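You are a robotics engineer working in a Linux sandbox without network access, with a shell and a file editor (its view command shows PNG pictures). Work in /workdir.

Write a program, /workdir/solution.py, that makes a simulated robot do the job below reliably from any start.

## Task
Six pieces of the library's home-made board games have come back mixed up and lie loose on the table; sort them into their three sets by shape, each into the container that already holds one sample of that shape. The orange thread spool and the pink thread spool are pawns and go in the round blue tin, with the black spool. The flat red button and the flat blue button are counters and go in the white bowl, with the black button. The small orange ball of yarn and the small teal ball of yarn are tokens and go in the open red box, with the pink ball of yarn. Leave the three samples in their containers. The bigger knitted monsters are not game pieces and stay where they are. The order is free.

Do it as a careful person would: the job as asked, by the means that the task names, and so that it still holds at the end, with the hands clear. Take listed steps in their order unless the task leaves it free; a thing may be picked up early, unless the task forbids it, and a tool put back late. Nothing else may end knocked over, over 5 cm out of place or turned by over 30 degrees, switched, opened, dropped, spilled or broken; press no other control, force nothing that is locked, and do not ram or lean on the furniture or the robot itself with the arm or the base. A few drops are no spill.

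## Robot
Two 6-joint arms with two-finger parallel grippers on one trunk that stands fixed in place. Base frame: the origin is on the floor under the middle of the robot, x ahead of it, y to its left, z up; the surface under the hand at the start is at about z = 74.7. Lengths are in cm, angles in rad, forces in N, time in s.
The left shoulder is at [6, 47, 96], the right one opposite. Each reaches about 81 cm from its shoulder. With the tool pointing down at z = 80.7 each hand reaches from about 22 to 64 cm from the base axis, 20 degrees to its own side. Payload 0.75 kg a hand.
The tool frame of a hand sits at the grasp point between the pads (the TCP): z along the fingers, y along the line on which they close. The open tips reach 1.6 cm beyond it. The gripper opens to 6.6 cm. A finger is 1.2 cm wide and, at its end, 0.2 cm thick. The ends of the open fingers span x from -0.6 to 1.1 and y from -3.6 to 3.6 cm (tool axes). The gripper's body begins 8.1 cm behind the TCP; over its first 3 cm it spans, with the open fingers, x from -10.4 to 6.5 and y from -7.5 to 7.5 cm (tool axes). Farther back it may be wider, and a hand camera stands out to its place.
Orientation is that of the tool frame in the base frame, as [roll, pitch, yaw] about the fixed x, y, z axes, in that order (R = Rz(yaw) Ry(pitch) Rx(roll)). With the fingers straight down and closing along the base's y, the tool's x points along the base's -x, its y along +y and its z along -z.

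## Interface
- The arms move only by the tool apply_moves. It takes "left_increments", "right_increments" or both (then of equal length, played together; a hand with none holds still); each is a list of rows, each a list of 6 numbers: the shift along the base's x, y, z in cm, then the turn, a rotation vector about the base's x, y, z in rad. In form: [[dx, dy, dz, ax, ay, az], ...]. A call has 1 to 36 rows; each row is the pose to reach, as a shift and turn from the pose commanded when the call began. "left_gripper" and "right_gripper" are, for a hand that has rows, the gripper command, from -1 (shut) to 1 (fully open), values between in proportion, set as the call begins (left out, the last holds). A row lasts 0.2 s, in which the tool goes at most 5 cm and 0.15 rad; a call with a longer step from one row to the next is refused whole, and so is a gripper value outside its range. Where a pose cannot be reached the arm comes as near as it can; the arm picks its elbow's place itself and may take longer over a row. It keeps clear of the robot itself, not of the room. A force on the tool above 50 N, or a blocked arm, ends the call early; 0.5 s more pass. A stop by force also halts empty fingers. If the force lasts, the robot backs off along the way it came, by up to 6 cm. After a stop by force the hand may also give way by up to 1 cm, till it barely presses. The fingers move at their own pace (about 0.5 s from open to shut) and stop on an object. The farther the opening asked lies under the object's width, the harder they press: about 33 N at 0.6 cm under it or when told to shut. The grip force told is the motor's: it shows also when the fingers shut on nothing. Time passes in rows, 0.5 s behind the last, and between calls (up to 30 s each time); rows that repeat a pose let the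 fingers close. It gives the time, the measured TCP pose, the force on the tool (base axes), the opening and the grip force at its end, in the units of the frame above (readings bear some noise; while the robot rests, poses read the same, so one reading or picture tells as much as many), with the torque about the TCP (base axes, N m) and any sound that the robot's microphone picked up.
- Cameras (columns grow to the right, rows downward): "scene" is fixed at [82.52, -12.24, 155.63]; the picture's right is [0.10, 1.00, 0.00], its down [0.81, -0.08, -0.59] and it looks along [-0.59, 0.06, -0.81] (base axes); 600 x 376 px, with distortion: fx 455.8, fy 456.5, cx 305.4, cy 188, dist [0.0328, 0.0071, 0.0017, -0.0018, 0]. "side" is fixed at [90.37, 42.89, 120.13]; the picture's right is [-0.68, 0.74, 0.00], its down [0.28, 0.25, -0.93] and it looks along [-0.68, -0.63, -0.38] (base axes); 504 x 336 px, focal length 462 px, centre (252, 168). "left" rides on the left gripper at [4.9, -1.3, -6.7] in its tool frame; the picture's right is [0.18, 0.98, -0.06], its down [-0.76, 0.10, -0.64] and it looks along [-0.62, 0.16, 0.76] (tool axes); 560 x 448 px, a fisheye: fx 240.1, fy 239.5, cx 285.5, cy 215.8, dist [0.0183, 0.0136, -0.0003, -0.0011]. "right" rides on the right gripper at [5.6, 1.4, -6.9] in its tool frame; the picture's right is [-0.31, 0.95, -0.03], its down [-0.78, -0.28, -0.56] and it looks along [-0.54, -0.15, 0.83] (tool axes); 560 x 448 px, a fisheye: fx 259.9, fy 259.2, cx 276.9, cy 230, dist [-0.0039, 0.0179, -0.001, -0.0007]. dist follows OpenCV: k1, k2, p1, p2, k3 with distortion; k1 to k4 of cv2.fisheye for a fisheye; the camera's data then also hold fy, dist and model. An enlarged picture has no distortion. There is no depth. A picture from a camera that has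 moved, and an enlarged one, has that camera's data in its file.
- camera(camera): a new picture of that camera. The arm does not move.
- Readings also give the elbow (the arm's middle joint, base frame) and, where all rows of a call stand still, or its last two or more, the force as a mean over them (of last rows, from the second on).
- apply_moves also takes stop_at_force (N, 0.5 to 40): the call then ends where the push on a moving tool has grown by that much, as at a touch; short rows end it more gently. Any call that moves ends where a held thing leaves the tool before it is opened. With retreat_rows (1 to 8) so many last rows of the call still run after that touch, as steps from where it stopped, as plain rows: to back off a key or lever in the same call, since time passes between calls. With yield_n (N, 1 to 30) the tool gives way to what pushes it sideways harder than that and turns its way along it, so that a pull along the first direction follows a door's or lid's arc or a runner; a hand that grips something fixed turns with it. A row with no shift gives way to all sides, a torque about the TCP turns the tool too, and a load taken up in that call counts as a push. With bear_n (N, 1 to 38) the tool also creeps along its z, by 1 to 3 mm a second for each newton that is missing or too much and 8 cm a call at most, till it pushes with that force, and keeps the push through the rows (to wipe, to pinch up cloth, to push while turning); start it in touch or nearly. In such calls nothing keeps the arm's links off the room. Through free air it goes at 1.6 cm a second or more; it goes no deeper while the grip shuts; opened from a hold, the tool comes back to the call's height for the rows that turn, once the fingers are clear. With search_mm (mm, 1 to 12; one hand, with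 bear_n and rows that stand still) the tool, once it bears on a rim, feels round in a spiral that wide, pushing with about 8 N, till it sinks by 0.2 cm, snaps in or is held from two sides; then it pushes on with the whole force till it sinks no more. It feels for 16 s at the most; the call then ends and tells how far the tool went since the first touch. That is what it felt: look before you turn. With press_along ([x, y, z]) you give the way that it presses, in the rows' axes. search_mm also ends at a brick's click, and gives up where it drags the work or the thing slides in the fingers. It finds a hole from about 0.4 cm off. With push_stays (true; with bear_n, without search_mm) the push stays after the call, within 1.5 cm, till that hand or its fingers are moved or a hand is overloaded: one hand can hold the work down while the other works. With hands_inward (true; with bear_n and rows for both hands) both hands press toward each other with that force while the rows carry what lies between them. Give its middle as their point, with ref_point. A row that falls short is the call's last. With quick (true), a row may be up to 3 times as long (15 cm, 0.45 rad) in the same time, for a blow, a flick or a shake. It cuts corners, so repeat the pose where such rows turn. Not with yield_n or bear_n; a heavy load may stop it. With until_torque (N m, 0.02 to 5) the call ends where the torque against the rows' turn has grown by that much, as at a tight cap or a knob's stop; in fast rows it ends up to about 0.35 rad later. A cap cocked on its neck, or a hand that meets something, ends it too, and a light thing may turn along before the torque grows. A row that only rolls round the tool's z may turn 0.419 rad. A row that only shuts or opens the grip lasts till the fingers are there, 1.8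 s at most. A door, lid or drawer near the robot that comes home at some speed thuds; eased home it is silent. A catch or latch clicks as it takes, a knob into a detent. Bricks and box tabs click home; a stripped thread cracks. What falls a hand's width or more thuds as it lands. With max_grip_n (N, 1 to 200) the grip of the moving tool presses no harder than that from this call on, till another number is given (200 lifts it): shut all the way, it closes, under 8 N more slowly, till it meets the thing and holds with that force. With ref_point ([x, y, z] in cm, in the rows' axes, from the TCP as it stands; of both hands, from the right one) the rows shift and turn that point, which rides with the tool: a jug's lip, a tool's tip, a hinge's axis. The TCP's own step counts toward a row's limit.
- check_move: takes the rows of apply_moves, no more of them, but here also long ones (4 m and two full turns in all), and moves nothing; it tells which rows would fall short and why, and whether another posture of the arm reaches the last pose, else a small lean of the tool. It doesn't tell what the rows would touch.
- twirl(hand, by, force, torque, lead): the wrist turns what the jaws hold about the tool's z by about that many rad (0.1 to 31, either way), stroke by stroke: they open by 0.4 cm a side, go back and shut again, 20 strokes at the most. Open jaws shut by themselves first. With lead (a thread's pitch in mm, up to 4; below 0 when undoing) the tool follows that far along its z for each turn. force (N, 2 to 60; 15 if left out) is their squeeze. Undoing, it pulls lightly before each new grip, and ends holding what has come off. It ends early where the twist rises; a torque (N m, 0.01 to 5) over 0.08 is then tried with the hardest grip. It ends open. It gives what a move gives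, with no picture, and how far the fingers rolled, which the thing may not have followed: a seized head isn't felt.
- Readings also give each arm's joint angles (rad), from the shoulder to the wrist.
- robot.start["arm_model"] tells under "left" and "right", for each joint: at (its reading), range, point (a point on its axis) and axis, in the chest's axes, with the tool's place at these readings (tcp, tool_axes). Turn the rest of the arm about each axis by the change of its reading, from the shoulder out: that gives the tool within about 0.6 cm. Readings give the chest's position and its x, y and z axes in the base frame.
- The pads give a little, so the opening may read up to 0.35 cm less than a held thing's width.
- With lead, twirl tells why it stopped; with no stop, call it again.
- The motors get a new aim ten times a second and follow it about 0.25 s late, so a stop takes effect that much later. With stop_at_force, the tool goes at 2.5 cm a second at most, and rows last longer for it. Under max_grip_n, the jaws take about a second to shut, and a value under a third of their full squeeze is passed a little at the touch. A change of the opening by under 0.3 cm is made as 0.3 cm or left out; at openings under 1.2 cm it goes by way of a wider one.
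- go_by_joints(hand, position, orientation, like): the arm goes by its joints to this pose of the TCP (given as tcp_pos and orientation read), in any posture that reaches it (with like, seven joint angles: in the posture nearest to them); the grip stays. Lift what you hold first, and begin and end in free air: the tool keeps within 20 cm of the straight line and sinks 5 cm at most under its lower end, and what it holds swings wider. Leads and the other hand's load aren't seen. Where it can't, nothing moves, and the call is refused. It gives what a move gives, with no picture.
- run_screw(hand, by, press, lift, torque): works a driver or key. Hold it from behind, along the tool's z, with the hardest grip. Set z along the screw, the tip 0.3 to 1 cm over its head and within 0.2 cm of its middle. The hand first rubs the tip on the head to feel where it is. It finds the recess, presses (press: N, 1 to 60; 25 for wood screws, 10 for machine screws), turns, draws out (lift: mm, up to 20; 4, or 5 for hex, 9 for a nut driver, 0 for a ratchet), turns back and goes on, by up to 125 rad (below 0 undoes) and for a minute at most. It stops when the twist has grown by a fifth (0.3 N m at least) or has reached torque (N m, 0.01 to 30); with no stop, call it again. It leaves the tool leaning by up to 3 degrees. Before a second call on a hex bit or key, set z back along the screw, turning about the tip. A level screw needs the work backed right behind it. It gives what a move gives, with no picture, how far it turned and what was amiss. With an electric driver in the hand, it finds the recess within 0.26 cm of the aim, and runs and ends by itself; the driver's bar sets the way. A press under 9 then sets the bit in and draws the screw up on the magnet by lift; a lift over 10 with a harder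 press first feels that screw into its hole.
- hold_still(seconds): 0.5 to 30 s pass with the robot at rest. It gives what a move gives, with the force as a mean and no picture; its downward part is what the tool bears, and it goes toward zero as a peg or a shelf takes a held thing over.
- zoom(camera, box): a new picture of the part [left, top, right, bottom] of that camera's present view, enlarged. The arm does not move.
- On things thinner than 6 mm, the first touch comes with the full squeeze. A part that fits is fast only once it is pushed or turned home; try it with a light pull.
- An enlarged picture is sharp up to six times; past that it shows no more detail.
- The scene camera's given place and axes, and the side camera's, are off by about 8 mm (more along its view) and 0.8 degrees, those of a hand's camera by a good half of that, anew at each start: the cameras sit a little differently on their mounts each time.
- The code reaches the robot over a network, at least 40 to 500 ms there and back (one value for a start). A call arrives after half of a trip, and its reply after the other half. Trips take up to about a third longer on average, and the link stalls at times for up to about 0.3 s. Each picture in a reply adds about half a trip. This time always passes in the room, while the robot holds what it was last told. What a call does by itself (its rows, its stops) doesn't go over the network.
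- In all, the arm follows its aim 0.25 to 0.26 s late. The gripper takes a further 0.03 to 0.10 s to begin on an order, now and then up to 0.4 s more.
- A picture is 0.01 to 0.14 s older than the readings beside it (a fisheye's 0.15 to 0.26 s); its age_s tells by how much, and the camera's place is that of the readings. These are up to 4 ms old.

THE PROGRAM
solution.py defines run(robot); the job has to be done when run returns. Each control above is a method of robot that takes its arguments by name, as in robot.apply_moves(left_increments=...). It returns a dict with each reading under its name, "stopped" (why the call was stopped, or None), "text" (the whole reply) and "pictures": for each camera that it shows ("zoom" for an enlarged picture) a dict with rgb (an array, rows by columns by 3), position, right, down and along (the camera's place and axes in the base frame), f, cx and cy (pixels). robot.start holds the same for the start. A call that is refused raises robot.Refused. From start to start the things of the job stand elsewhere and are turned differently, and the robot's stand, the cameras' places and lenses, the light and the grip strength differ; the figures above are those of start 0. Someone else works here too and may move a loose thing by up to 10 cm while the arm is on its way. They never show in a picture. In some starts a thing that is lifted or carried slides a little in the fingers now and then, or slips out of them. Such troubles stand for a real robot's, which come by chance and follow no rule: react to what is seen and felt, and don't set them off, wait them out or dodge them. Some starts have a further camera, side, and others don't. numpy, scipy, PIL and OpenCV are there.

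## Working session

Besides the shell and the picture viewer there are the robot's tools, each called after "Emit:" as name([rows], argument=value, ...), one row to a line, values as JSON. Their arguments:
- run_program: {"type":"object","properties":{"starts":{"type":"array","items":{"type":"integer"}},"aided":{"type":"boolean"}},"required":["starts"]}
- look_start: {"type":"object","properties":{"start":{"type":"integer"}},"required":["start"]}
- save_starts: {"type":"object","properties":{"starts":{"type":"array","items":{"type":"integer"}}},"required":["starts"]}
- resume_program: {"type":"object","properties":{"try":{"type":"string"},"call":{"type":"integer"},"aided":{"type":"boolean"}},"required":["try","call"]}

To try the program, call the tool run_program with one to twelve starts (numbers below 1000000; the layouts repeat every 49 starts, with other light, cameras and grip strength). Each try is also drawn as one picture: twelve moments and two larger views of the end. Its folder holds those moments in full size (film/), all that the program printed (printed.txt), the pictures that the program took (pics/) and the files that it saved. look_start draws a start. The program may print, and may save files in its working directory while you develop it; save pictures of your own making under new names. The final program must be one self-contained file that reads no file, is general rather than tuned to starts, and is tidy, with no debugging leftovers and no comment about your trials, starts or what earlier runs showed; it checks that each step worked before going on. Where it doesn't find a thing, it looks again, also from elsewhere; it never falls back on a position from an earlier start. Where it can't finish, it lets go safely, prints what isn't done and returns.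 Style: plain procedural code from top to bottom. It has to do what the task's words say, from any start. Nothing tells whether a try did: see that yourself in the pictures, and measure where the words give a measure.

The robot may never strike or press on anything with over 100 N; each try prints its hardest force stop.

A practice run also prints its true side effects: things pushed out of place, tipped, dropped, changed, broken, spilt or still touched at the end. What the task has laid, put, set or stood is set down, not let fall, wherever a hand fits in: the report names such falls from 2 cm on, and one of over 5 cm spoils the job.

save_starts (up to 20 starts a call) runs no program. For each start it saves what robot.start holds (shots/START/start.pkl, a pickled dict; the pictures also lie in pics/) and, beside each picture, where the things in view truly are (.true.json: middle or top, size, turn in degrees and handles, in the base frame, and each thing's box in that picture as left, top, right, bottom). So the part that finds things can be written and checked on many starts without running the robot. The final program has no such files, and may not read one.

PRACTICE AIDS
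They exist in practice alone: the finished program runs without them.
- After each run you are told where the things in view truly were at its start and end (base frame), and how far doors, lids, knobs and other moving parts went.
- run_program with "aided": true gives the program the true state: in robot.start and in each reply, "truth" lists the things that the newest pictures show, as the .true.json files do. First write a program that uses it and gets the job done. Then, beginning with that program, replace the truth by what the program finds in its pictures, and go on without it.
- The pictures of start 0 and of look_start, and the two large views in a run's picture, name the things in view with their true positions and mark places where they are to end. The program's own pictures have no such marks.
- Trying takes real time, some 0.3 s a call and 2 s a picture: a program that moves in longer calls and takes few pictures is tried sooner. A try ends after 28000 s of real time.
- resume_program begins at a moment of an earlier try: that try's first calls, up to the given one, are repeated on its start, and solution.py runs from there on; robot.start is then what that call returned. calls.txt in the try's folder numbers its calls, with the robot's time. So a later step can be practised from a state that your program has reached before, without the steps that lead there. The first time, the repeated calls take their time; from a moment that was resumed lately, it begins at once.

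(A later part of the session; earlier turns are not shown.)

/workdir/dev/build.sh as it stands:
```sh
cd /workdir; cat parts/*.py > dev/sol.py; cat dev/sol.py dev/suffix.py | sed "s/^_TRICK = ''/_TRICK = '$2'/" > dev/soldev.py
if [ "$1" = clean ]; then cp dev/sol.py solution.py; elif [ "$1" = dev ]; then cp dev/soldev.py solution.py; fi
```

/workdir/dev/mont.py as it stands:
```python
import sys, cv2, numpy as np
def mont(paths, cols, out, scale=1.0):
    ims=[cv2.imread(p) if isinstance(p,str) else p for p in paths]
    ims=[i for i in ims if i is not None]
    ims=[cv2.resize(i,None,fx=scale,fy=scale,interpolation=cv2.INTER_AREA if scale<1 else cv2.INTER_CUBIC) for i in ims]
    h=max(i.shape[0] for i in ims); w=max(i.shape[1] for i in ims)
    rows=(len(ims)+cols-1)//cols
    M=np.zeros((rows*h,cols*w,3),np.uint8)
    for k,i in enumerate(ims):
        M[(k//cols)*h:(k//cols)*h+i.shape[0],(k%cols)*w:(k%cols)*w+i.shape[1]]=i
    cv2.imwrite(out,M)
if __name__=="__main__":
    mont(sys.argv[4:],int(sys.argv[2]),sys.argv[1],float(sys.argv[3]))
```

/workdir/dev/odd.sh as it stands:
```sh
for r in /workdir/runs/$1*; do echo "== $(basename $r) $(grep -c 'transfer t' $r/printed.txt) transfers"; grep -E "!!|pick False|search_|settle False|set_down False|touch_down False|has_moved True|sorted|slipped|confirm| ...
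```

View /workdir/runs/022_start35/film.png

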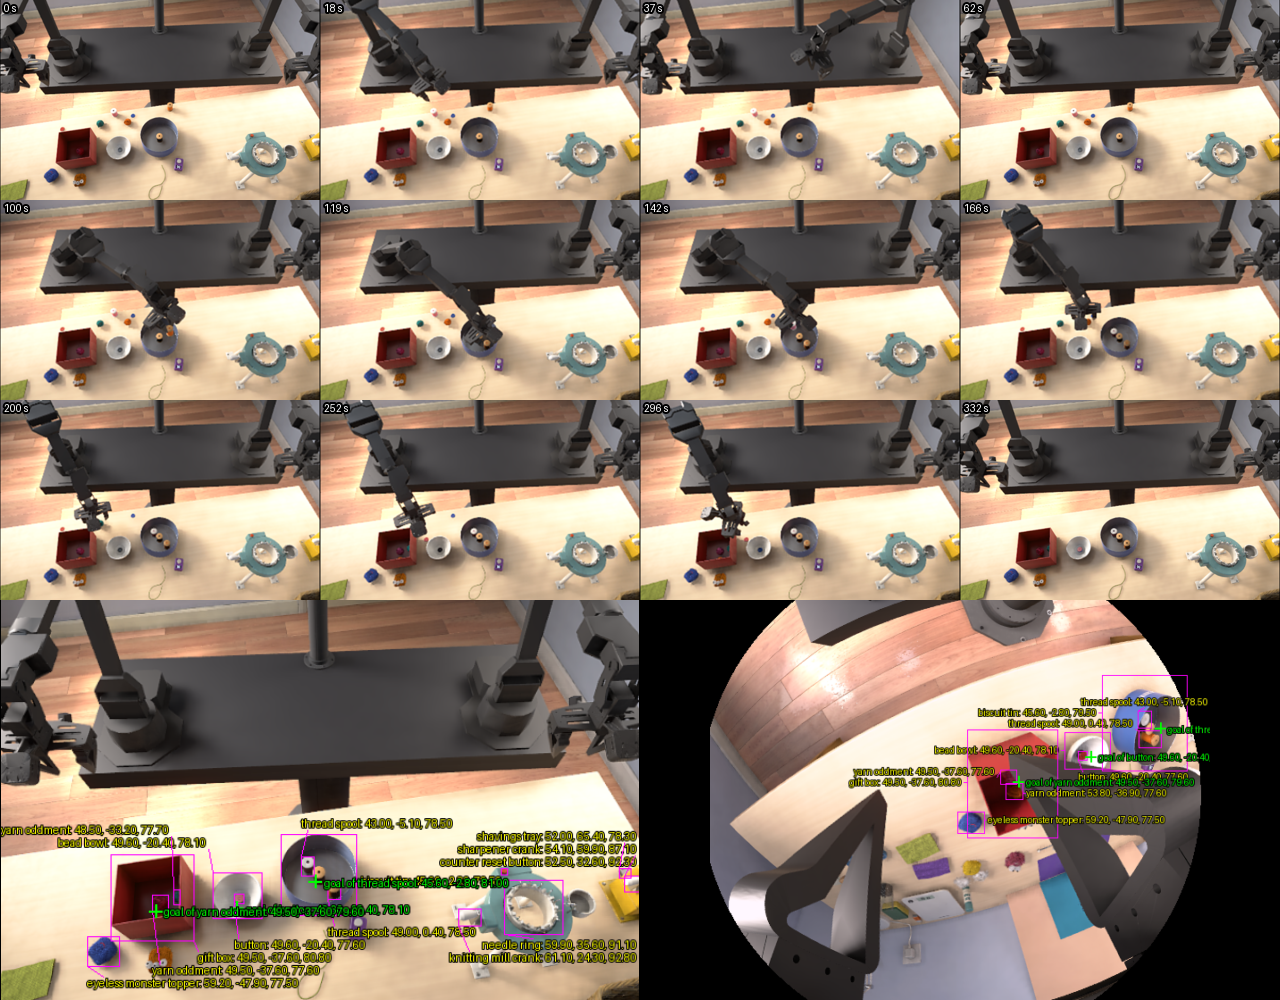

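```bash
cd /workdir && sed -n '138,170p' runs/022_start35/calls.txt | tr '\n' ';'; cat > dev/pp.py <<'E'
import sys; sys.path.insert(0,'/workdir/dev')
import cv2,glob
from mont import mont
ims=[]
for a in sys.argv[1:]:
    run,ns=a.split(':')
    for n in ns.split(','):
        im=cv2.imread(glob.glob(f'/workdir/runs/{run}/pics/{int(n):03d}_*.png')[0]); cv2.putText(im,f'{run} {n}',(3,16),0,0.6,(0,255,255),1); ims.append(im)
k=1 if len(ims)<=4 else 0.8 if len(ims)<=6 else 0.62
mont([cv2.resize(i,None,fx=k,fy=k,interpolation=cv2.INTER_AREA) for i in ims],2 if len(ims)in(2,4) else 3 if len(ims)<=6 else 4,'/tmp/m.png')
E
python dev/pp.py 022_start35:166,168,183,219,221,240 022_start37:205,234
```

```text
138 233.9 s camera;139 235.5 s apply_moves;140 235.6 s camera;141 236.9 s apply_moves;142 237.0 s camera;143 238.1 s apply_moves;144 239.2 s apply_moves;145 240.2 s apply_moves;146 241.2 s apply_moves;147 242.0 s apply_moves;148 244.6 s apply_moves;149 245.8 s apply_moves;150 250.0 s apply_moves;151 252.0 s apply_moves;152 253.2 s apply_moves;153 254.2 s apply_moves;154 255.7 s apply_moves;155 255.8 s camera;156 258.5 s apply_moves;157 259.9 s apply_moves;158 260.0 s camera;159 261.7 s apply_moves;160 262.7 s apply_moves;161 262.9 s camera;162 264.2 s apply_moves;163 264.3 s camera;164 265.4 s apply_moves;165 266.4 s apply_moves;166 267.4 s apply_moves;167 268.5 s apply_moves;168 269.5 s apply_moves;169 270.3 s apply_moves;170 272.9 s apply_moves;
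```

View /tmp/m.png

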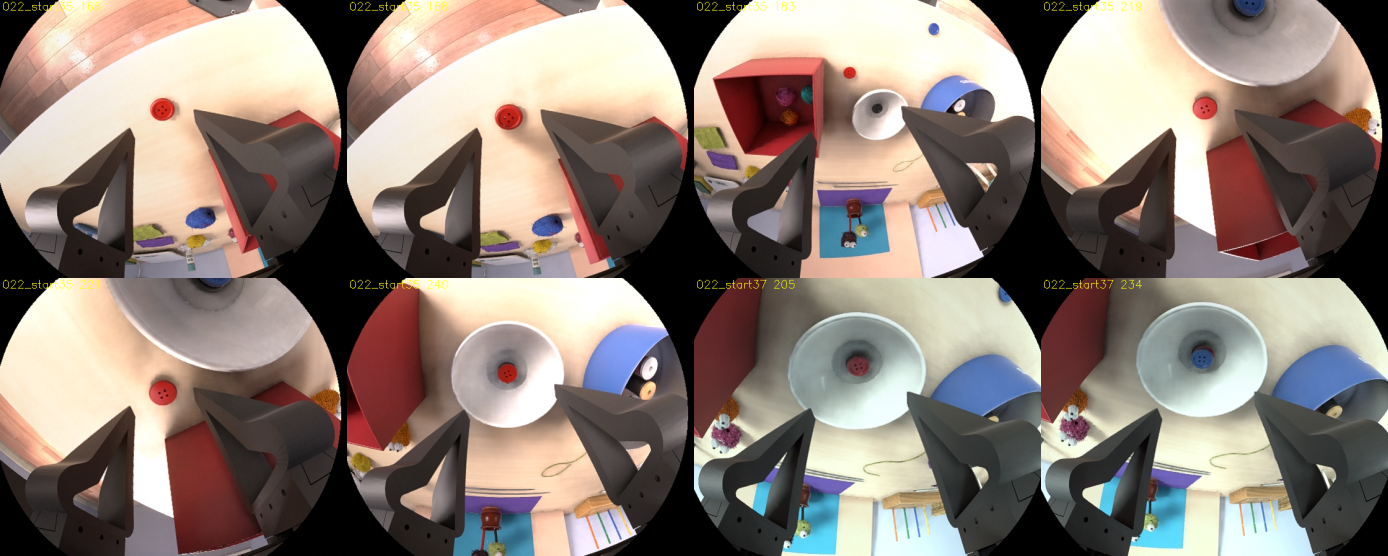

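Emit:
run_program(starts=[41,42,43,44,45,46,47,48])

```text
start 41: the program ran to its end; ended at 341 s after 174 calls; force stops 0; side effects: none; picture: runs/023_start41/film.png
truly, at the start (base frame, cm): thread spool middle [19.6, 73.3, 78.2], turned -135.0 degrees; biscuit tin middle [36.3, 75.6, 79.3], turned -44.0 degrees; thread spool middle [44.0, 46.2, 78.2], turned -167.0 degrees; button middle [52.4, 40.8, 76.1], turned 172.0 degrees; bead bowl middle [50.5, 64.4, 78.1], turned -44.0 degrees; button middle [33.5, 58.9, 76.1], turned -70.0 degrees; yarn oddment middle [54.0, 44.7, 77.4]; gift box middle [61.3, 51.1, 80.5], turned -44.0 degrees; yarn oddment middle [44.3, 57.9, 77.4]
truly, at the end (base frame, cm): thread spool middle [39.1, 78.8, 78.5], turned -165.0 degrees; biscuit tin middle [36.3, 75.6, 79.3], turned -44.0 degrees; thread spool middle [38.7, 72.4, 78.5], turned 148.0 degrees; button middle [50.7, 64.4, 77.3], turned 167.0 degrees; bead bowl middle [50.5, 64.4, 78.1], turned -44.0 degrees; button middle [51.0, 64.4, 77.6], turned -85.0 degrees; yarn oddment middle [63.3, 53.8, 77.6]; gift box middle [61.3, 51.1, 80.5], turned -44.0 degrees; yarn oddment middle [63.8, 48.0, 77.6]; button middle [50.5, 64.4, 76.9], turned -44.0 degrees; thread spool middle [36.3, 75.6, 78.5], turned -44.0 degrees; yarn oddment middle [61.3, 51.1, 77.6]
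truly, parts that move: row counter button slides from 0 (shut) to 4 (open) mm: -0 at the start, -0 to -0 on the way, -0 at the end; knitting mill crank turns from 0 (shut) to 360 (open) degrees: 0 at the start, 0 to 0 on the way, 0 at the end; counter reset button slides from 0 (shut) to 4 (open) mm: -0 at the start, -0 to -0 on the way, -0 at the end; needle ring turns from 0 (shut) to 360 (open) degrees: 0 at the start, 0 to 0 on the way, 0 at the end
All six pieces are sorted.

start 42: the program ran to its end; ended at 408 s after 240 calls; force stops 0; side effects: none; picture: runs/023_start42/film.png
truly, at the start (base frame, cm): thread spool middle [35.1, 3.7, 76.5], turned 120.0 degrees; biscuit tin middle [50.0, 9.9, 77.6], turned -95.0 degrees; thread spool middle [37.6, -11.7, 76.5], turned 172.0 degrees; button middle [30.5, -25.2, 74.5], turned -64.0 degrees; bead bowl middle [50.4, -8.2, 76.5], turned -95.0 degrees; button middle [34.2, 11.6, 74.5], turned 3.0 degrees; yarn oddment middle [34.2, -16.5, 75.8]; gift box middle [46.9, -25.0, 79.2], turned -95.0 degrees; yarn oddment middle [40.8, -4.7, 75.8]; thread spool middle [50.0, 9.9, 76.8], turned -95.0 degrees; button middle [50.4, -8.2, 75.3], turned -95.0 degrees; yarn oddment middle [46.9, -25.0, 76.0]
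truly, at the end (base frame, cm): thread spool middle [52.9, 7.1, 76.8], turned -158.0 degrees; biscuit tin middle [50.0, 9.9, 77.6], turned -95.0 degrees; thread spool middle [52.8, 13.2, 76.8], turned -66.0 degrees; button middle [50.7, -8.2, 75.7], turned -68.0 degrees; bead bowl middle [50.4, -8.2, 76.5], turned -95.0 degrees; button middle [51.0, -8.0, 76.0], turned -22.0 degrees; yarn oddment middle [50.9, -25.4, 76.0]; gift box middle [46.9, -25.0, 79.2], turned -95.0 degrees; yarn oddment middle [47.1, -20.7, 76.0]; knitted eye middle [49.8, -63.0, 75.8], turned -82.0 degrees; knitted square middle [56.6, -52.4, 74.7], its own corners [[53.2, -46.7, 74.8], [53.0, -56.8, 74.6], [59.8, -57.9, 74.6], [60.0, -47.9, 74.7]], 100% lying open; knitted eye middle [53.7, -62.4, 75.7], turned 68.0 degrees; yarn oddment middle [46.9, -25.0, 76.0]; knitted eye middle [50.4, -66.9, 75.8], turned -32.0 degrees; eyeless monster topper middle [59.3, -42.6, 75.9], turned -72.0 degrees; eye tray middle [52.3, -66.7, 75.1], turned -82.0 degrees
truly, parts that move: knitting mill crank turns from 0 (shut) to 360 (open) degrees: 0 at the start, 0 to 0 on the way, 0 at the end; needle ring turns from 0 (shut) to 360 (open) degrees: 0 at the start, 0 to 0 on the way, 0 at the end; row counter button slides from 0 (shut) to 4 (open) mm: -0 at the start, -0 to -0 on the way, -0 at the end; counter reset button slides from 0 (shut) to 4 (open) mm: -0 at the start, -0 to -0 on the way, -0 at the end
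All six pieces are sorted.

start 43: the program ran to its end; ended at 309 s after 202 calls; force stops 0; side effects: none; picture: runs/023_start43/film.png
truly, at the start (base frame, cm): thread spool middle [42.8, 24.4, 77.0], turned 75.0 degrees; biscuit tin middle [54.1, 15.7, 78.1], turned -92.0 degrees; thread spool middle [38.5, -4.2, 77.0], turned -74.0 degrees; button middle [40.9, -19.3, 75.2], turned 106.0 degrees; bead bowl middle [55.5, -2.4, 77.1], turned -92.0 degrees; button middle [41.8, -0.8, 75.2], turned -106.0 degrees; yarn oddment middle [39.5, -15.3, 76.4]; gift box middle [53.0, -19.3, 79.7], turned -92.0 degrees; yarn oddment middle [38.5, 7.1, 76.4]; yarn oddment middle [53.0, -19.3, 76.6]; thread spool middle [54.1, 15.7, 77.3], turned -92.0 degrees
truly, at the end (base frame, cm): thread spool middle [57.7, 13.5, 77.3], turned 24.0 degrees; biscuit tin middle [54.1, 15.7, 78.1], turned -92.0 degrees; thread spool middle [55.8, 19.7, 77.3], turned 40.0 degrees; button middle [55.3, -2.3, 76.3], turned 143.0 degrees; bead bowl middle [55.3, -2.5, 77.1], turned -91.0 degrees; button middle [55.3, -2.4, 76.7], turned -111.0 degrees; yarn oddment middle [56.7, -19.3, 76.6]; gift box middle [53.0, -19.3, 79.7], turned -92.0 degrees; yarn oddment middle [52.5, -15.2, 76.7]; knitted eye middle [61.4, -55.9, 76.3], turned -105.0 degrees; knitted eye middle [60.4, -59.5, 76.4], turned -55.0 degrees; knitted eye middle [59.4, -63.2, 76.4], turned -5.0 degrees; knitted square middle [64.3, -46.1, 75.3], its own corners [[60.5, -40.7, 75.4], [60.9, -50.7, 75.3], [67.8, -51.4, 75.3], [67.4, -41.4, 75.3]], 100% lying open; eye tray middle [62.2, -60.0, 75.6], turned -105.0 degrees; knitting mill crank middle [73.3, 40.2, 91.8], turned to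 0.0 degrees (shut 0.0, open 360.0); needle ring middle [73.7, 51.6, 90.1], turned to 0.0 degrees (shut 0.0, open 360.0)
truly, parts that move: knitting mill crank turns from 0 (shut) to 360 (open) degrees: 0 at the start, 0 to 0 on the way, 0 at the end; needle ring turns from 0 (shut) to 360 (open) degrees: 0 at the start, 0 to 0 on the way, 0 at the end; row counter button slides from 0 (shut) to 4 (open) mm: -0 at the start, -0 to -0 on the way, -0 at the end; counter reset button slides from 0 (shut) to 4 (open) mm: -0 at the start, -0 to -0 on the way, -0 at the end
All six pieces are sorted.

start 44: the program ran to its end; ended at 495 s after 285 calls; force stops 0; side effects: none; picture: runs/023_start44/film.png
truly, at the start (base frame, cm): thread spool middle [36.6, 24.1, 77.0], turned 109.0 degrees; biscuit tin middle [51.7, 23.9, 78.5], turned -85.0 degrees; thread spool middle [43.9, -11.1, 77.0], turned -114.0 degrees; button middle [41.3, -14.8, 75.1], turned -55.0 degrees; bead bowl middle [55.4, 6.2, 77.1], turned -85.0 degrees; button middle [37.0, 9.8, 75.1], turned 113.0 degrees; yarn oddment middle [45.8, -0.5, 76.4]; gift box middle [55.1, -10.9, 79.6], turned -85.0 degrees; yarn oddment middle [42.6, 11.3, 76.4]; thread spool middle [51.7, 23.9, 77.3], turned -85.0 degrees; yarn oddment middle [55.1, -10.9, 76.6]; button middle [55.4, 6.2, 75.9], turned -85.0 degrees
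truly, at the end (base frame, cm): thread spool middle [55.6, 21.7, 77.3], turned 64.0 degrees; biscuit tin middle [51.7, 23.9, 78.5], turned -85.0 degrees; thread spool middle [53.3, 27.8, 77.3], turned 30.0 degrees; button middle [55.6, 6.1, 76.6], turned -80.0 degrees; bead bowl middle [55.4, 6.2, 77.1], turned -85.0 degrees; button middle [55.8, 5.8, 76.3], turned 76.0 degrees; yarn oddment middle [59.3, -10.6, 76.6]; gift box middle [55.1, -10.9, 79.6], turned -85.0 degrees; yarn oddment middle [55.4, -7.5, 76.6]; knitting mill crank middle [67.7, 50.7, 91.7], turned to 0.0 degrees (shut 0.0, open 360.0); needle ring middle [66.6, 62.0, 90.1], turned to 0.0 degrees (shut 0.0, open 360.0); thread spool middle [51.7, 23.9, 77.3], turned -85.0 degrees; knitted eye middle [66.6, -46.8, 76.3], turned -86.0 degrees; knitted eye middle [66.9, -51.0, 76.3], turned -36.0 degrees; knitted eye middle [67.2, -55.2, 76.3], turned 14.0 degrees
truly, parts that move: knitting mill crank turns from 0 (shut) to 360 (open) degrees: 0 at the start, 0 to 0 on the way, 0 at the end; needle ring turns from 0 (shut) to 360 (open) degrees: 0 at the start, 0 to 0 on the way, 0 at the end; row counter button slides from 0 (shut) to 4 (open) mm: -0 at the start, -0 to -0 on the way, -0 at the end; counter reset button slides from 0 (shut) to 4 (open) mm: -0 at the start, -0 to -0 on the way, -0 at the end
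The red button slipped from the fingers.
All six pieces are sorted.

start 45: the program ran to its end; ended at 468 s after 234 calls; force stops 0; side effects: none; picture: runs/023_start45/film.png
truly, at the start (base frame, cm): thread spool middle [35.1, 16.3, 77.5], turned 114.0 degrees; biscuit tin middle [48.6, 14.7, 78.6], turned -96.0 degrees; thread spool middle [29.4, -19.4, 77.5], turned 49.0 degrees; button middle [35.0, -25.1, 75.5], turned 148.0 degrees; bead bowl middle [48.8, -3.4, 77.4], turned -96.0 degrees; button middle [39.9, -2.5, 75.5], turned -86.0 degrees; yarn oddment middle [31.7, -11.2, 76.8]; gift box middle [45.1, -20.1, 80.0], turned -96.0 degrees; yarn oddment middle [35.0, 7.6, 76.8]; thread spool middle [48.6, 14.7, 77.8], turned -96.0 degrees; yarn oddment middle [45.1, -20.1, 77.0]; button middle [48.8, -3.4, 76.3], turned -96.0 degrees; three-eyed monster topper middle [55.9, -28.4, 77.4], turned -31.0 degrees; eyeless monster topper middle [51.4, -36.0, 76.9], turned -94.0 degrees; row counter button middle [62.7, 21.2, 77.8], slid to -0.0 (shut 0.0, open 0.4); row counter middle [63.4, 20.5, 76.4], turned -136.0 degrees
truly, at the end (base frame, cm): thread spool middle [52.9, 12.2, 77.8], turned 80.0 degrees; biscuit tin middle [48.6, 14.7, 78.6], turned -96.0 degrees; thread spool middle [50.4, 18.7, 77.8], turned 177.0 degrees; button middle [48.9, -3.4, 76.6], turned -166.0 degrees; bead bowl middle [48.8, -3.4, 77.4], turned -96.0 degrees; button middle [48.5, -3.5, 77.0], turned -42.0 degrees; yarn oddment middle [48.9, -20.5, 77.0]; gift box middle [45.1, -20.1, 80.0], turned -96.0 degrees; yarn oddment middle [45.0, -16.9, 77.0]; eyeless monster topper middle [51.4, -36.0, 76.9], turned -94.0 degrees; knitted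 square middle [54.5, -47.7, 75.7], its own corners [[51.1, -42.0, 75.8], [50.8, -52.0, 75.6], [57.6, -53.2, 75.6], [57.9, -43.2, 75.6]], 100% lying open; knitted eye middle [49.3, -63.8, 76.8], turned -103.0 degrees; knitted eye middle [52.6, -62.1, 76.7], turned -153.0 degrees; eye tray middle [50.2, -65.6, 76.0], turned -153.0 degrees; knitting mill crank middle [69.6, 37.8, 92.1], turned to 0.0 degrees (shut 0.0, open 360.0); knitted eye middle [54.4, -65.7, 76.8], turned -3.0 degrees
truly, parts that move: row counter button slides from 0 (shut) to 4 (open) mm: -0 at the start, -0 to -0 on the way, -0 at the end; knitting mill crank turns from 0 (shut) to 360 (open) degrees: 0 at the start, 0 to 0 on the way, 0 at the end; needle ring turns from 0 (shut) to 360 (open) degrees: 0 at the start, 0 to 0 on the way, 0 at the end; counter reset button slides from 0 (shut) to 4 (open) mm: -0 at the start, -0 to -0 on the way, -0 at the end
All six pieces are sorted.

start 46: the program ran to its end; ended at 459 s after 289 calls; force stops 0; side effects: none; picture: runs/023_start46/film.png
truly, at the start (base frame, cm): thread spool middle [37.5, 29.5, 77.7], turned 144.0 degrees; biscuit tin middle [52.9, 25.6, 78.8], turned -85.0 degrees; thread spool middle [41.2, -2.5, 77.7], turned -62.0 degrees; button middle [42.6, -12.2, 75.8], turned -43.0 degrees; bead bowl middle [56.4, 7.8, 77.8], turned -85.0 degrees; button middle [41.8, 12.4, 75.8], turned -167.0 degrees; yarn oddment middle [45.6, 3.8, 77.0]; gift box middle [55.8, -9.3, 80.4], turned -85.0 degrees; yarn oddment middle [36.7, 11.7, 77.0]; yarn oddment middle [55.8, -9.3, 77.2]; button middle [56.4, 7.8, 76.5], turned -85.0 degrees; thread spool middle [52.9, 25.6, 78.0], turned -85.0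 degrees
truly, at the end (base frame, cm): thread spool middle [56.5, 23.4, 78.0], turned -152.0 degrees; biscuit tin middle [52.9, 25.6, 78.8], turned -85.0 degrees; thread spool middle [53.6, 29.4, 78.0], turned 68.0 degrees; button middle [56.9, 7.0, 77.3], turned -18.0 degrees; bead bowl middle [56.4, 7.8, 77.8], turned -85.0 degrees; button middle [56.5, 7.6, 76.9], turned 161.0 degrees; yarn oddment middle [59.1, -9.0, 77.3]; gift box middle [55.8, -9.3, 80.4], turned -85.0 degrees; yarn oddment middle [51.7, -11.1, 77.3]; counter reset button middle [60.8, 60.8, 91.9], slid to -0.0 (shut 0.0, open 0.4); knitting mill crank middle [69.2, 52.2, 92.4], turned to 0.0 degrees (shut 0.0, open 360.0); thread spool middle [52.9, 25.6, 78.0], turned -85.0 degrees; row counter button middle [68.1, 39.7, 78.0], slid to -0.0 (shut 0.0, open 0.4)
truly, parts that move: counter reset button slides from 0 (shut) to 4 (open) mm: -0 at the start, -0 to -0 on the way, -0 at the end; knitting mill crank turns from 0 (shut) to 360 (open) degrees: 0 at the start, 0 to 0 on the way, 0 at the end; row counter button slides from 0 (shut) to 4 (open) mm: -0 at the start, -0 to -0 on the way, -0 at the end; needle ring turns from 0 (shut) to 360 (open) degrees: 0 at the start, 0 to 0 on the way, 0 at the end
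All six pieces are sorted.

start 47: the program ran to its end; ended at 385 s after 231 calls; force stops 0; side effects: none; picture: runs/023_start47/film.png
truly, at the start (base frame, cm): thread spool middle [40.3, 23.6, 76.4], turned -139.0 degrees; biscuit tin middle [52.0, 23.2, 77.6], turned -85.0 degrees; thread spool middle [46.3, 1.9, 76.4], turned 114.0 degrees; button middle [46.2, -2.5, 74.5], turned 115.0 degrees; bead bowl middle [55.7, 5.4, 76.5], turned -85.0 degrees; button middle [35.5, 19.5, 74.5], turned -135.0 degrees; yarn oddment middle [41.5, -5.8, 75.7]; gift box middle [55.3, -11.7, 79.0], turned -85.0 degrees; yarn oddment middle [44.1, 11.0, 75.7]; thread spool middle [52.0, 23.2, 76.7], turned -85.0 degrees; button middle [55.7, 5.4, 75.3], turned -85.0 degrees; row counter button middle [64.8, 28.5, 76.7], slid to -0.0 (shut 0.0, open 0.4); row counter middle [65.6, 29.2, 75.4], turned -52.0 degrees; knitting mill crank middle [68.0, 49.9, 91.1], turned to 0.0 degrees (shut 0.0, open 360.0); yarn oddment middle [55.3, -11.7, 75.9]
truly, at the end (base frame, cm): thread spool middle [55.0, 20.2, 76.7], turned 152.0 degrees; biscuit tin middle [52.0, 23.2, 77.6], turned -85.0 degrees; thread spool middle [53.5, 26.8, 76.7], turned -162.0 degrees; button middle [55.6, 5.3, 75.6], turned 122.0 degrees; bead bowl middle [55.7, 5.4, 76.5], turned -85.0 degrees; button middle [56.0, 5.3, 76.0], turned -138.0 degrees; yarn oddment middle [59.1, -11.3, 76.0]; gift box middle [55.2, -11.8, 79.0], turned -85.0 degrees; yarn oddment middle [51.7, -12.1, 75.9]; knitting mill crank middle [68.0, 49.9, 91.1], turned to 0.0 degrees (shut 0.0, open 360.0); needle ring middle [66.9, 61.3, 89.4], turned to 0.0 degrees (shut 0.0, open 360.0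); thread spool middle [52.0, 23.2, 76.7], turned -85.0 degrees; knitted eye middle [65.7, -51.4, 75.7], turned -50.0 degrees; knitted eye middle [65.0, -55.3, 75.7], turned 0.0 degrees; knitted eye middle [66.4, -47.5, 75.7], turned -100.0 degrees; eye tray middle [67.8, -51.8, 75.0], turned -100.0 degrees
truly, parts that move: row counter button slides from 0 (shut) to 4 (open) mm: -0 at the start, -0 to -0 on the way, -0 at the end; knitting mill crank turns from 0 (shut) to 360 (open) degrees: 0 at the start, 0 to 0 on the way, 0 at the end; needle ring turns from 0 (shut) to 360 (open) degrees: 0 at the start, 0 to 0 on the way, 0 at the end; counter reset button slides from 0 (shut) to 4 (open) mm: -0 at the start, -0 to -0 on the way, -0 at the end
All six pieces are sorted.

start 48: the program ran to its end; ended at 428 s after 274 calls; force stops 0; side effects: none; picture: runs/023_start48/film.png
truly, at the start (base frame, cm): thread spool middle [40.9, 29.4, 77.9], turned -3.0 degrees; biscuit tin middle [55.3, 19.2, 78.9], turned -93.0 degrees; thread spool middle [39.5, 6.2, 77.9], turned -120.0 degrees; button middle [45.6, -5.6, 75.8], turned 23.0 degrees; bead bowl middle [56.5, 1.2, 77.8], turned -93.0 degrees; button middle [42.7, 5.3, 75.8], turned -87.0 degrees; yarn oddment middle [46.7, -0.8, 77.1]; gift box middle [53.8, -15.7, 80.3], turned -93.0 degrees; yarn oddment middle [47.6, 8.2, 77.1]; thread spool middle [55.3, 19.2, 78.2], turned -93.0 degrees; yarn oddment middle [53.8, -15.7, 77.3]; button middle [56.5, 1.2, 76.6], turned -93.0 degrees
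truly, at the end (base frame, cm): thread spool middle [59.1, 17.1, 78.2], turned 52.0 degrees; biscuit tin middle [55.3, 19.3, 78.9], turned -93.0 degrees; thread spool middle [57.0, 23.0, 78.2], turned -10.0 degrees; button middle [56.5, 1.1, 77.3], turned 71.0 degrees; bead bowl middle [56.5, 1.2, 77.8], turned -93.0 degrees; button middle [56.2, 1.5, 77.0], turned -144.0 degrees; yarn oddment middle [57.1, -16.1, 77.4]; gift box middle [53.8, -15.7, 80.3], turned -93.0 degrees; yarn oddment middle [53.9, -12.2, 77.3]; knitted eye middle [62.7, -52.7, 77.1], turned -93.0 degrees; knitted eye middle [62.5, -56.6, 77.0], turned -43.0 degrees; knitted eye middle [62.4, -60.6, 77.1], turned 7.0 degrees; knitted square middle [64.7, -42.7, 76.0], its own corners [[61.0, -37.2, 76.1], [61.3, -47.2, 75.9], [68.2, -48.1, 75.9], [67.9, -38.0, 76.0]], 100% lying open; eye tray middle [64.5, -56.7, 76.3], turned -93.0 degrees; knitted eye middle [66.6, -52.9, 77.0], turned 57.0 degrees; knitting mill crank middle [74.9, 43.5, 92.5], turned to 0.0 degrees (shut 0.0, open 360.0)
truly, parts that move: knitting mill crank turns from 0 (shut) to 360 (open) degrees: 0 at the start, 0 to 0 on the way, 0 at the end; needle ring turns from 0 (shut) to 360 (open) degrees: 0 at the start, 0 to 0 on the way, 0 at the end; row counter button slides from 0 (shut) to 4 (open) mm: -0 at the start, -0 to -0 on the way, -0 at the end
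All six pieces are sorted.
```

```bash
cd /workdir && ls runs/023_start44/film; ls runs/023_start44/pics | grep png | tr '\n' ' '; python - <<'E'
import sys,glob; sys.path.insert(0,'dev')
import cv2
from mont import mont
ims=[]
for f in sorted(glob.glob('runs/023_start44/pics/*.png'))[18:]:
    im=cv2.imread(f); cv2.putText(im,f.split('/')[-1][:-4],(3,30),0,1.1,(0,255,255),2); ims.append(cv2.resize(im,(200,160),interpolation=cv2.INTER_AREA))
mont(ims,7,'/tmp/m.png')
E
```

```text
00_0s.png
01_26s.png
02_52s.png
03_72s.png
04_110s.png
05_137s.png
06_172s.png
07_215s.png
08_267s.png
09_317s.png
10_402s.png
11_495s.png
000_left.png 000_right.png 000_scene.png 000_side.png 007_right.png 010_right.png 014_right.png 018_right.png 021_right.png 025_right.png 032_left.png 035_left.png 039_left.png 043_left.png 046_left.png 050_left.png 054_scene.png 055_side.png 059_left.png 063_left.png 065_left.png 074_left.png 092_left.png 098_right.png 101_right.png 108_right.png 122_right.png 128_left.png 130_left.png 133_left.png 143_left.png 152_left.png 158_right.png 160_right.png 167_right.png 184_right.png 190_left.png 192_left.png 199_left.png 215_left.png 218_left.png 220_left.png 227_left.png 236_left.png 243_right.png 245_right.png 252_right.png 262_right.png 265_right.png 267_right.png 269_right.png 279_right.png 287_right.png 293_left.png 295_left.png 297_left.png 313_left.png 323_left.png 
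```

View /tmp/m.png

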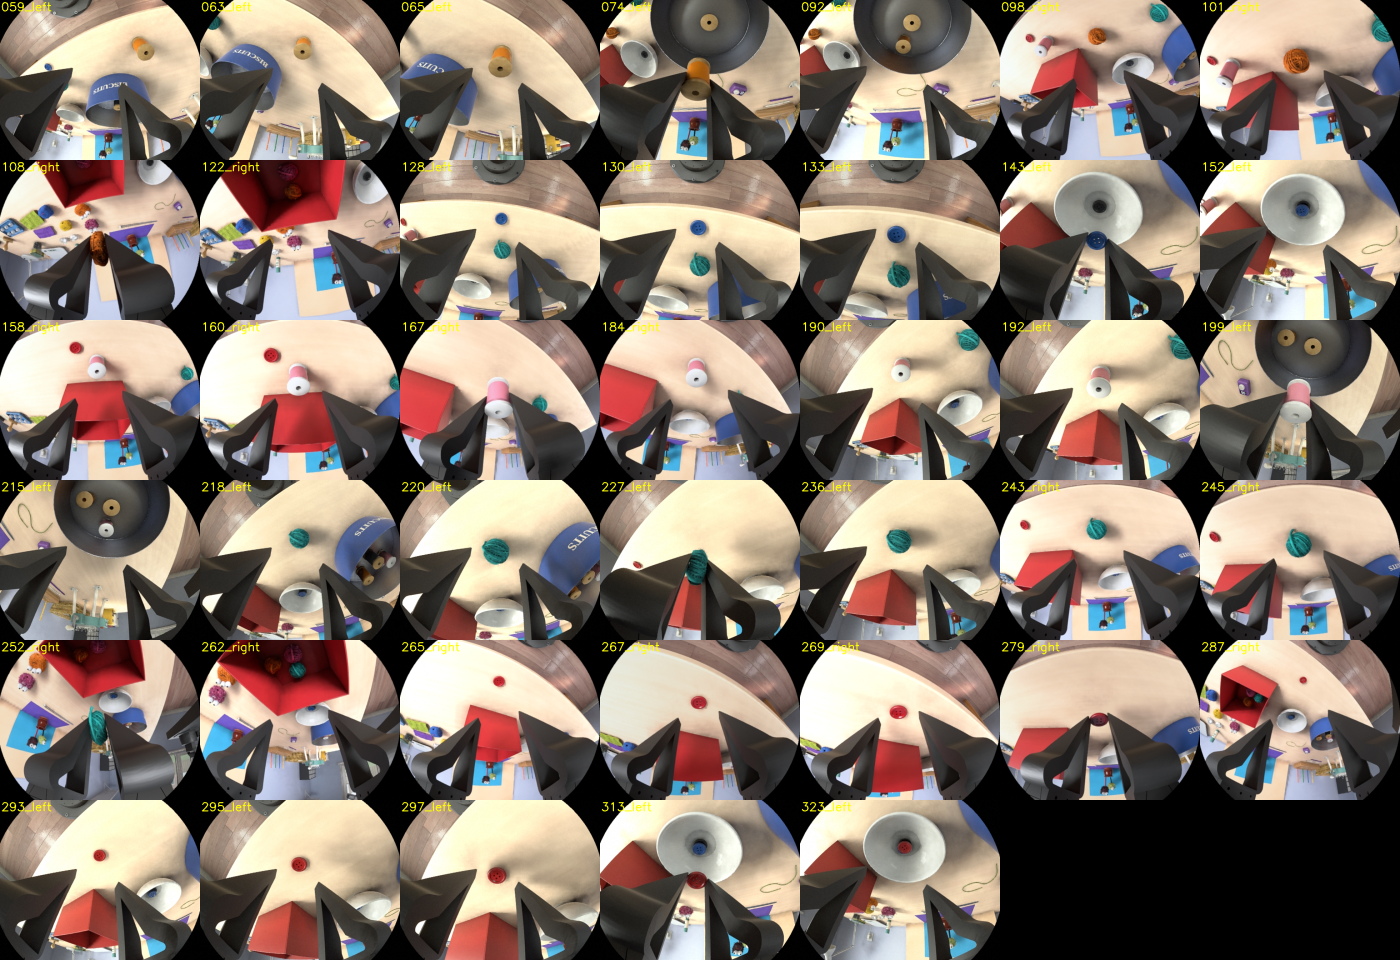

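```bash
cd /workdir && python - <<'E'
import sys,glob; sys.path.insert(0,'dev')
import cv2
from mont import mont
ims=[]
for r,n in [('023_start44',269),('023_start44',279),('023_start44',313),('023_start44',143),('022_start35',203),('022_start35',232),('022_start37',196),('022_start37',224)]:
    im=cv2.imread(glob.glob(f'runs/{r}/pics/{n:03d}_*.png')[0])[140:300,190:360]
    im=cv2.resize(im,None,fx=2,fy=2,interpolation=cv2.INTER_CUBIC); cv2.putText(im,f'{r} {n}',(3,16),0,0.6,(0,255,255),1); ims.append(im)
mont(ims,4,'/tmp/m.png')
E
sed -n '228,256p' runs/023_start44/calls.txt | tr '\n' ';'; echo; grep -h -B1 "pick True width 2\.[01]" runs/02[01]*/printed.txt runs/01[3456]*/printed.txt | grep touch_down | awk '{print $5}' | sort -n | tr '\n' ' '
```

```text
228 409.6 s camera;229 411.5 s apply_moves;230 411.8 s camera;231 413.4 s apply_moves;232 413.6 s camera;233 415.0 s apply_moves;234 416.2 s apply_moves;235 417.3 s apply_moves;236 418.3 s apply_moves;237 420.7 s apply_moves;238 421.9 s apply_moves;239 424.1 s apply_moves;240 425.7 s apply_moves;241 426.0 s camera;242 427.4 s apply_moves;243 428.5 s apply_moves;244 430.5 s apply_moves;245 432.6 s apply_moves;246 434.2 s apply_moves;247 436.6 s apply_moves;248 438.2 s apply_moves;249 438.4 s camera;250 443.0 s apply_moves;251 444.3 s apply_moves;252 449.6 s apply_moves;253 451.0 s apply_moves;254 451.3 s camera;255 453.0 s apply_moves;256 453.3 s camera;
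-0.22 -0.17 -0.14 -0.14 -0.13 -0.11 -0.10 -0.07 -0.06 -0.06 -0.06 -0.05 -0.04 -0.02 -0.00 0.00 0.01 0.01 0.01 0.02 0.02 0.02 0.03 0.03 0.03 0.04 0.04 0.04 0.05 0.05 0.06 0.06 0.06 0.06 0.07 0.08 0.08 0.08 0.09 0.09 0.10 0.10 0.10 0.11 0.11 0.11 0.11 0.11 0.11 0.12 0.12 0.12 0.13 0.13 0.13 0.14 0.14 0.14 0.14 0.14 0.14 0.15 0.15 0.15 0.16 0.16 0.16 0.16 0.16 0.16 0.16 0.16 0.17 0.17 0.17 0.18 0.18 0.19 0.20 0.20 0.21 0.21 0.21 0.22 0.22 0.22 0.23 0.24 0.25 0.25 0.26 0.26 0.28 0.29 0.29 0.30 0.30 0.31 0.33 0.33 0.35 0.43 0.49 0.49 
```

View /tmp/m.png

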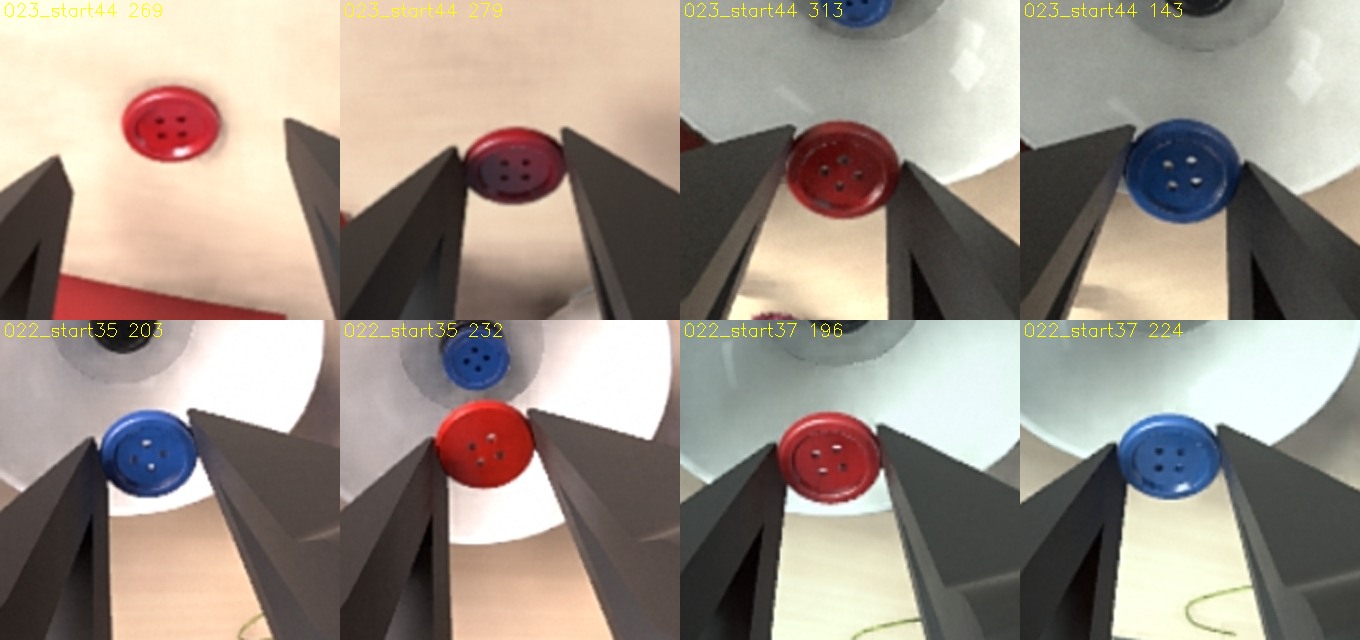

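```bash
cd /workdir && cp solution.py dev/final_v1.py && md5sum solution.py && sh dev/build.sh dev
```

```text
d1ca6f5d56c85610e5f132b56a0e11e5  solution.py
```

Emit:
run_program(starts=[35,44], aided=true)

```text
start 35: the program ran to its end; ended at 297 s after 187 calls; force stops 0; side effects: none; picture: runs/024_start35/film.png
truly, at the start (base frame, cm): thread spool middle [29.4, 3.0, 78.2], turned -99.0 degrees; biscuit tin middle [45.6, -2.8, 79.5], turned -84.0 degrees; thread spool middle [31.3, -23.9, 78.2], turned 24.0 degrees; button middle [37.5, -48.2, 76.1], turned -153.0 degrees; bead bowl middle [49.6, -20.4, 78.1], turned -84.0 degrees; button middle [32.2, -15.3, 76.1], turned 90.0 degrees; yarn oddment middle [36.2, -17.4, 77.4]; gift box middle [49.5, -37.6, 80.8], turned -84.0 degrees; yarn oddment middle [36.2, -30.4, 77.4]; counter reset button middle [52.5, 32.6, 92.3], slid to -0.0 (shut 0.0, open 0.4); sharpener crank middle [54.1, 59.9, 87.1], turned to 0.0 degrees (shut 0.0, open 360.0); needle ring middle [59.9, 35.6, 91.1], turned to 0.0 degrees (shut 0.0, open 360.0); yarn oddment middle [49.5, -37.6, 77.6]; knitting mill crank middle [61.1, 24.3, 92.8], turned to 0.0 degrees (shut 0.0, open 360.0); shavings tray middle [52.0, 65.4, 78.3], turned -84.0 degrees; eyeless monster topper middle [59.2, -47.9, 77.5], turned -135.0 degrees
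truly, at the end (base frame, cm): thread spool middle [48.7, 0.0, 78.5], turned -119.0 degrees; biscuit tin middle [45.6, -2.8, 79.5], turned -84.0 degrees; thread spool middle [42.7, -5.4, 78.5], turned 26.0 degrees; button middle [49.7, -20.2, 77.3], turned -124.0 degrees; bead bowl middle [49.6, -20.4, 78.1], turned -84.0 degrees; button middle [49.6, -20.5, 77.6], turned 69.0 degrees; yarn oddment middle [53.7, -37.1, 77.6]; gift box middle [49.5, -37.6, 80.8], turned -84.0 degrees; yarn oddment middle [48.5, -33.4, 77.7]; counter reset button middle [52.5, 32.6, 92.3], slid to -0.0 (shut 0.0, open 0.4); sharpener crank middle [54.1, 59.9, 87.1], turned to 0.0 degrees (shut 0.0, open 360.0); needle ring middle [59.9, 35.6, 91.1], turned to 0.0 degrees (shut 0.0, open 360.0); yarn oddment middle [49.5, -37.6, 77.6]; shavings tray middle [52.0, 65.4, 78.3], turned -84.0 degrees; eyeless monster topper middle [59.2, -47.9, 77.5], turned -135.0 degrees; knitting mill crank middle [61.1, 24.3, 92.8], turned to 0.0 degrees (shut 0.0, open 360.0)
truly, parts that move: counter reset button slides from 0 (shut) to 4 (open) mm: -0 at the start, -0 to -0 on the way, -0 at the end; sharpener crank turns from 0 (shut) to 360 (open) degrees: 0 at the start, 0 to 0 on the way, 0 at the end; needle ring turns from 0 (shut) to 360 (open) degrees: 0 at the start, 0 to 0 on the way, 0 at the end; knitting mill crank turns from 0 (shut) to 360 (open) degrees: 0 at the start, 0 to 0 on the way, 0 at the end; row counter button slides from 0 (shut) to 4 (open) mm: -0 at the start, -0 to -0 on the way, -0 at the end

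start 44: the program ran to its end; ended at 496 s after 286 calls; force stops 0; side effects: none; picture: runs/024_start44/film.png
truly, at the start (base frame, cm): thread spool middle [36.6, 24.1, 77.0], turned 109.0 degrees; biscuit tin middle [51.7, 23.9, 78.5], turned -85.0 degrees; thread spool middle [43.9, -11.1, 77.0], turned -114.0 degrees; button middle [41.3, -14.8, 75.1], turned -55.0 degrees; bead bowl middle [55.4, 6.2, 77.1], turned -85.0 degrees; button middle [37.0, 9.8, 75.1], turned 113.0 degrees; yarn oddment middle [45.8, -0.5, 76.4]; gift box middle [55.1, -10.9, 79.6], turned -85.0 degrees; yarn oddment middle [42.6, 11.3, 76.4]; thread spool middle [51.7, 23.9, 77.3], turned -85.0 degrees; yarn oddment middle [55.1, -10.9, 76.6]; button middle [55.4, 6.2, 75.9], turned -85.0 degrees
truly, at the end (base frame, cm): thread spool middle [55.5, 21.7, 77.3], turned 117.0 degrees; biscuit tin middle [51.7, 23.9, 78.5], turned -85.0 degrees; thread spool middle [53.4, 27.8, 77.3], turned 30.0 degrees; button middle [55.5, 6.2, 76.6], turned -74.0 degrees; bead bowl middle [55.4, 6.2, 77.1], turned -85.0 degrees; button middle [55.7, 6.1, 76.3], turned 75.0 degrees; yarn oddment middle [58.4, -10.4, 76.6]; gift box middle [55.1, -10.9, 79.6], turned -85.0 degrees; yarn oddment middle [54.7, -7.3, 76.6]; knitting mill crank middle [67.7, 50.7, 91.7], turned to 0.0 degrees (shut 0.0, open 360.0); needle ring middle [66.6, 62.0, 90.1], turned to 0.0 degrees (shut 0.0, open 360.0); thread spool middle [51.7, 23.9, 77.3], turned -85.0 degrees; knitted eye middle [66.6, -46.8, 76.3], turned -86.0 degrees; knitted eye middle [66.9, -51.0, 76.3], turned -36.0 degrees; knitted eye middle [67.2, -55.2, 76.3], turned 14.0 degrees
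truly, parts that move: knitting mill crank turns from 0 (shut) to 360 (open) degrees: 0 at the start, 0 to 0 on the way, 0 at the end; needle ring turns from 0 (shut) to 360 (open) degrees: 0 at the start, 0 to 0 on the way, 0 at the end; row counter button slides from 0 (shut) to 4 (open) mm: -0 at the start, -0 to -0 on the way, -0 at the end; counter reset button slides from 0 (shut) to 4 (open) mm: -0 at the start, -0 to -0 on the way, -0 at the end
```

```bash
cd /workdir && cp dev/final_v1.py solution.py && sh dev/odd.sh 024; for s in 35 44; do grep -A16 "transfer.*red button" runs/024_start$s/printed.txt | cut -c1-230 | head -24; done
```

```text
== 024_start35 6 transfers
All six pieces are sorted.
== 024_start44 9 transfers
All six pieces are sorted.
#135 transfer t=224 right red button[ 37.72 -47.64  76.4 ] 0.95 -> bowl
   grasp [ 37.72 -47.64  76.3 ] yaw -0.02 lean 0.00 w 4.6 gap 1.86
   release [ 49.88 -19.94  77.83] yaw 0.52 lean 0.12 w 3.2 gap 1.27 drop 0.3
  #138 note_pieces red button[ 37.68 -47.67  76.4 ] 0.97
  #140 note_pieces red button[ 37.71 -47.7   76.4 ] 1.00
  #142 note_pieces red button[ 37.71 -47.7   76.4 ] 1.00
  #147 touch_down True h 0.04 F [5.4, 1.2, -0.7]
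  #148 pick True width 2.05 at [ 37.55 -47.7   76.26]
  #152 locate_container bowl True [ 49.72 -19.95  76.22] size 5.18 yaw 0.00 score 0.58
  #158 set_down True [ 49.73 -19.94  77.83] yaw 0.52 lean 0.12 w 3.2 gap 1.27 drop 0.3
  #160 note_pieces red button[ 49.91 -19.76  77.15] 1.00
#160 transfer t=260 right blue button[ 32.29 -14.83  76.4 ] 0.88 -> bowl
   grasp [ 32.29 -14.83  76.3 ] yaw 0.89 lean 0.00 w 4.6 gap 3.00
   release [ 49.72 -19.95  78.05] yaw 0.52 lean 0.00 w 3.2 gap 1.36 drop 0.3
  #163 note_pieces blue button[ 32.3 -14.8  76.4] 0.87
  #165 note_pieces blue button[ 32.27 -14.83  76.4 ] 0.98
  #167 note_pieces blue button[ 32.29 -14.82  76.4 ] 1.00
#222 transfer t=400 right red button[ 41.5  -14.96  74.55] 0.93 -> [42.31 -0.21 74.38]
   grasp [ 41.52 -14.95  74.45] yaw 0.73 lean 0.24 w 4.6 gap 3.00
   release [42.33 -0.2  74.75] yaw 0.26 lean 0.24 w 4.2 gap 3.00 drop 0.3
  #225 note_pieces red button[ 41.52 -14.9   74.55] 1.00
  #227 note_pieces red button[ 41.52 -14.88  74.55] 1.00
  #229 note_pieces red button[ 41.54 -14.89  74.55] 1.00
  #233 touch_down True h 0.34 F [-1.9, -0.8, 7.2]
  #234 pick True width 2.04 at [ 41.51 -14.93  74.72]
  #238 note_pieces False
  #247 touch_down True h 0.30 F [-7.1, -9.8, 8.4]
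  #250 set_down True [42.33 -0.2  74.75] yaw 0.26 lean 0.24 w 4.2 gap 3.00 drop 0.3
  #252 note_pieces red button[42.16 -0.15 74.55] 1.00
#252 transfer t=440 left red button[42.16 -0.15 74.55] 1.00 -> bowl
   grasp [42.17 -0.16 74.45] yaw -0.92 lean 0.12 w 4.6 gap 2.83
   release [55.78  6.02 76.46] yaw -0.79 lean 0.36 w 3.2 gap 1.12 drop 0.3
  #258 note_pieces red button[42.18 -0.1  74.55] 0.99
  #260 note_pieces red button[42.23 -0.15 74.55] 0.99
  #262 note_pieces red button[42.25 -0.14 74.55] 0.99
  #265 settle True 3 miss [-0.12 -0.   -0.23] [ 0.3   0.16 -0.06]
  #271 touch_down True h 0.20 F [12.6, -18.7, 3.4]
  #272 pick True width 2.04 at [42.26 -0.1  74.58]
  #276 locate_container bowl True [55.76  6.04 74.38] size 5.36 yaw 0.00 score 0.60
  #282 set_down True [55.78  6.02 76.46] yaw -0.79 lean 0.36 w 3.2 gap 1.12 drop 0.3
  #284 note_pieces red button[56.05  5.83 75.3 ] 0.81
```

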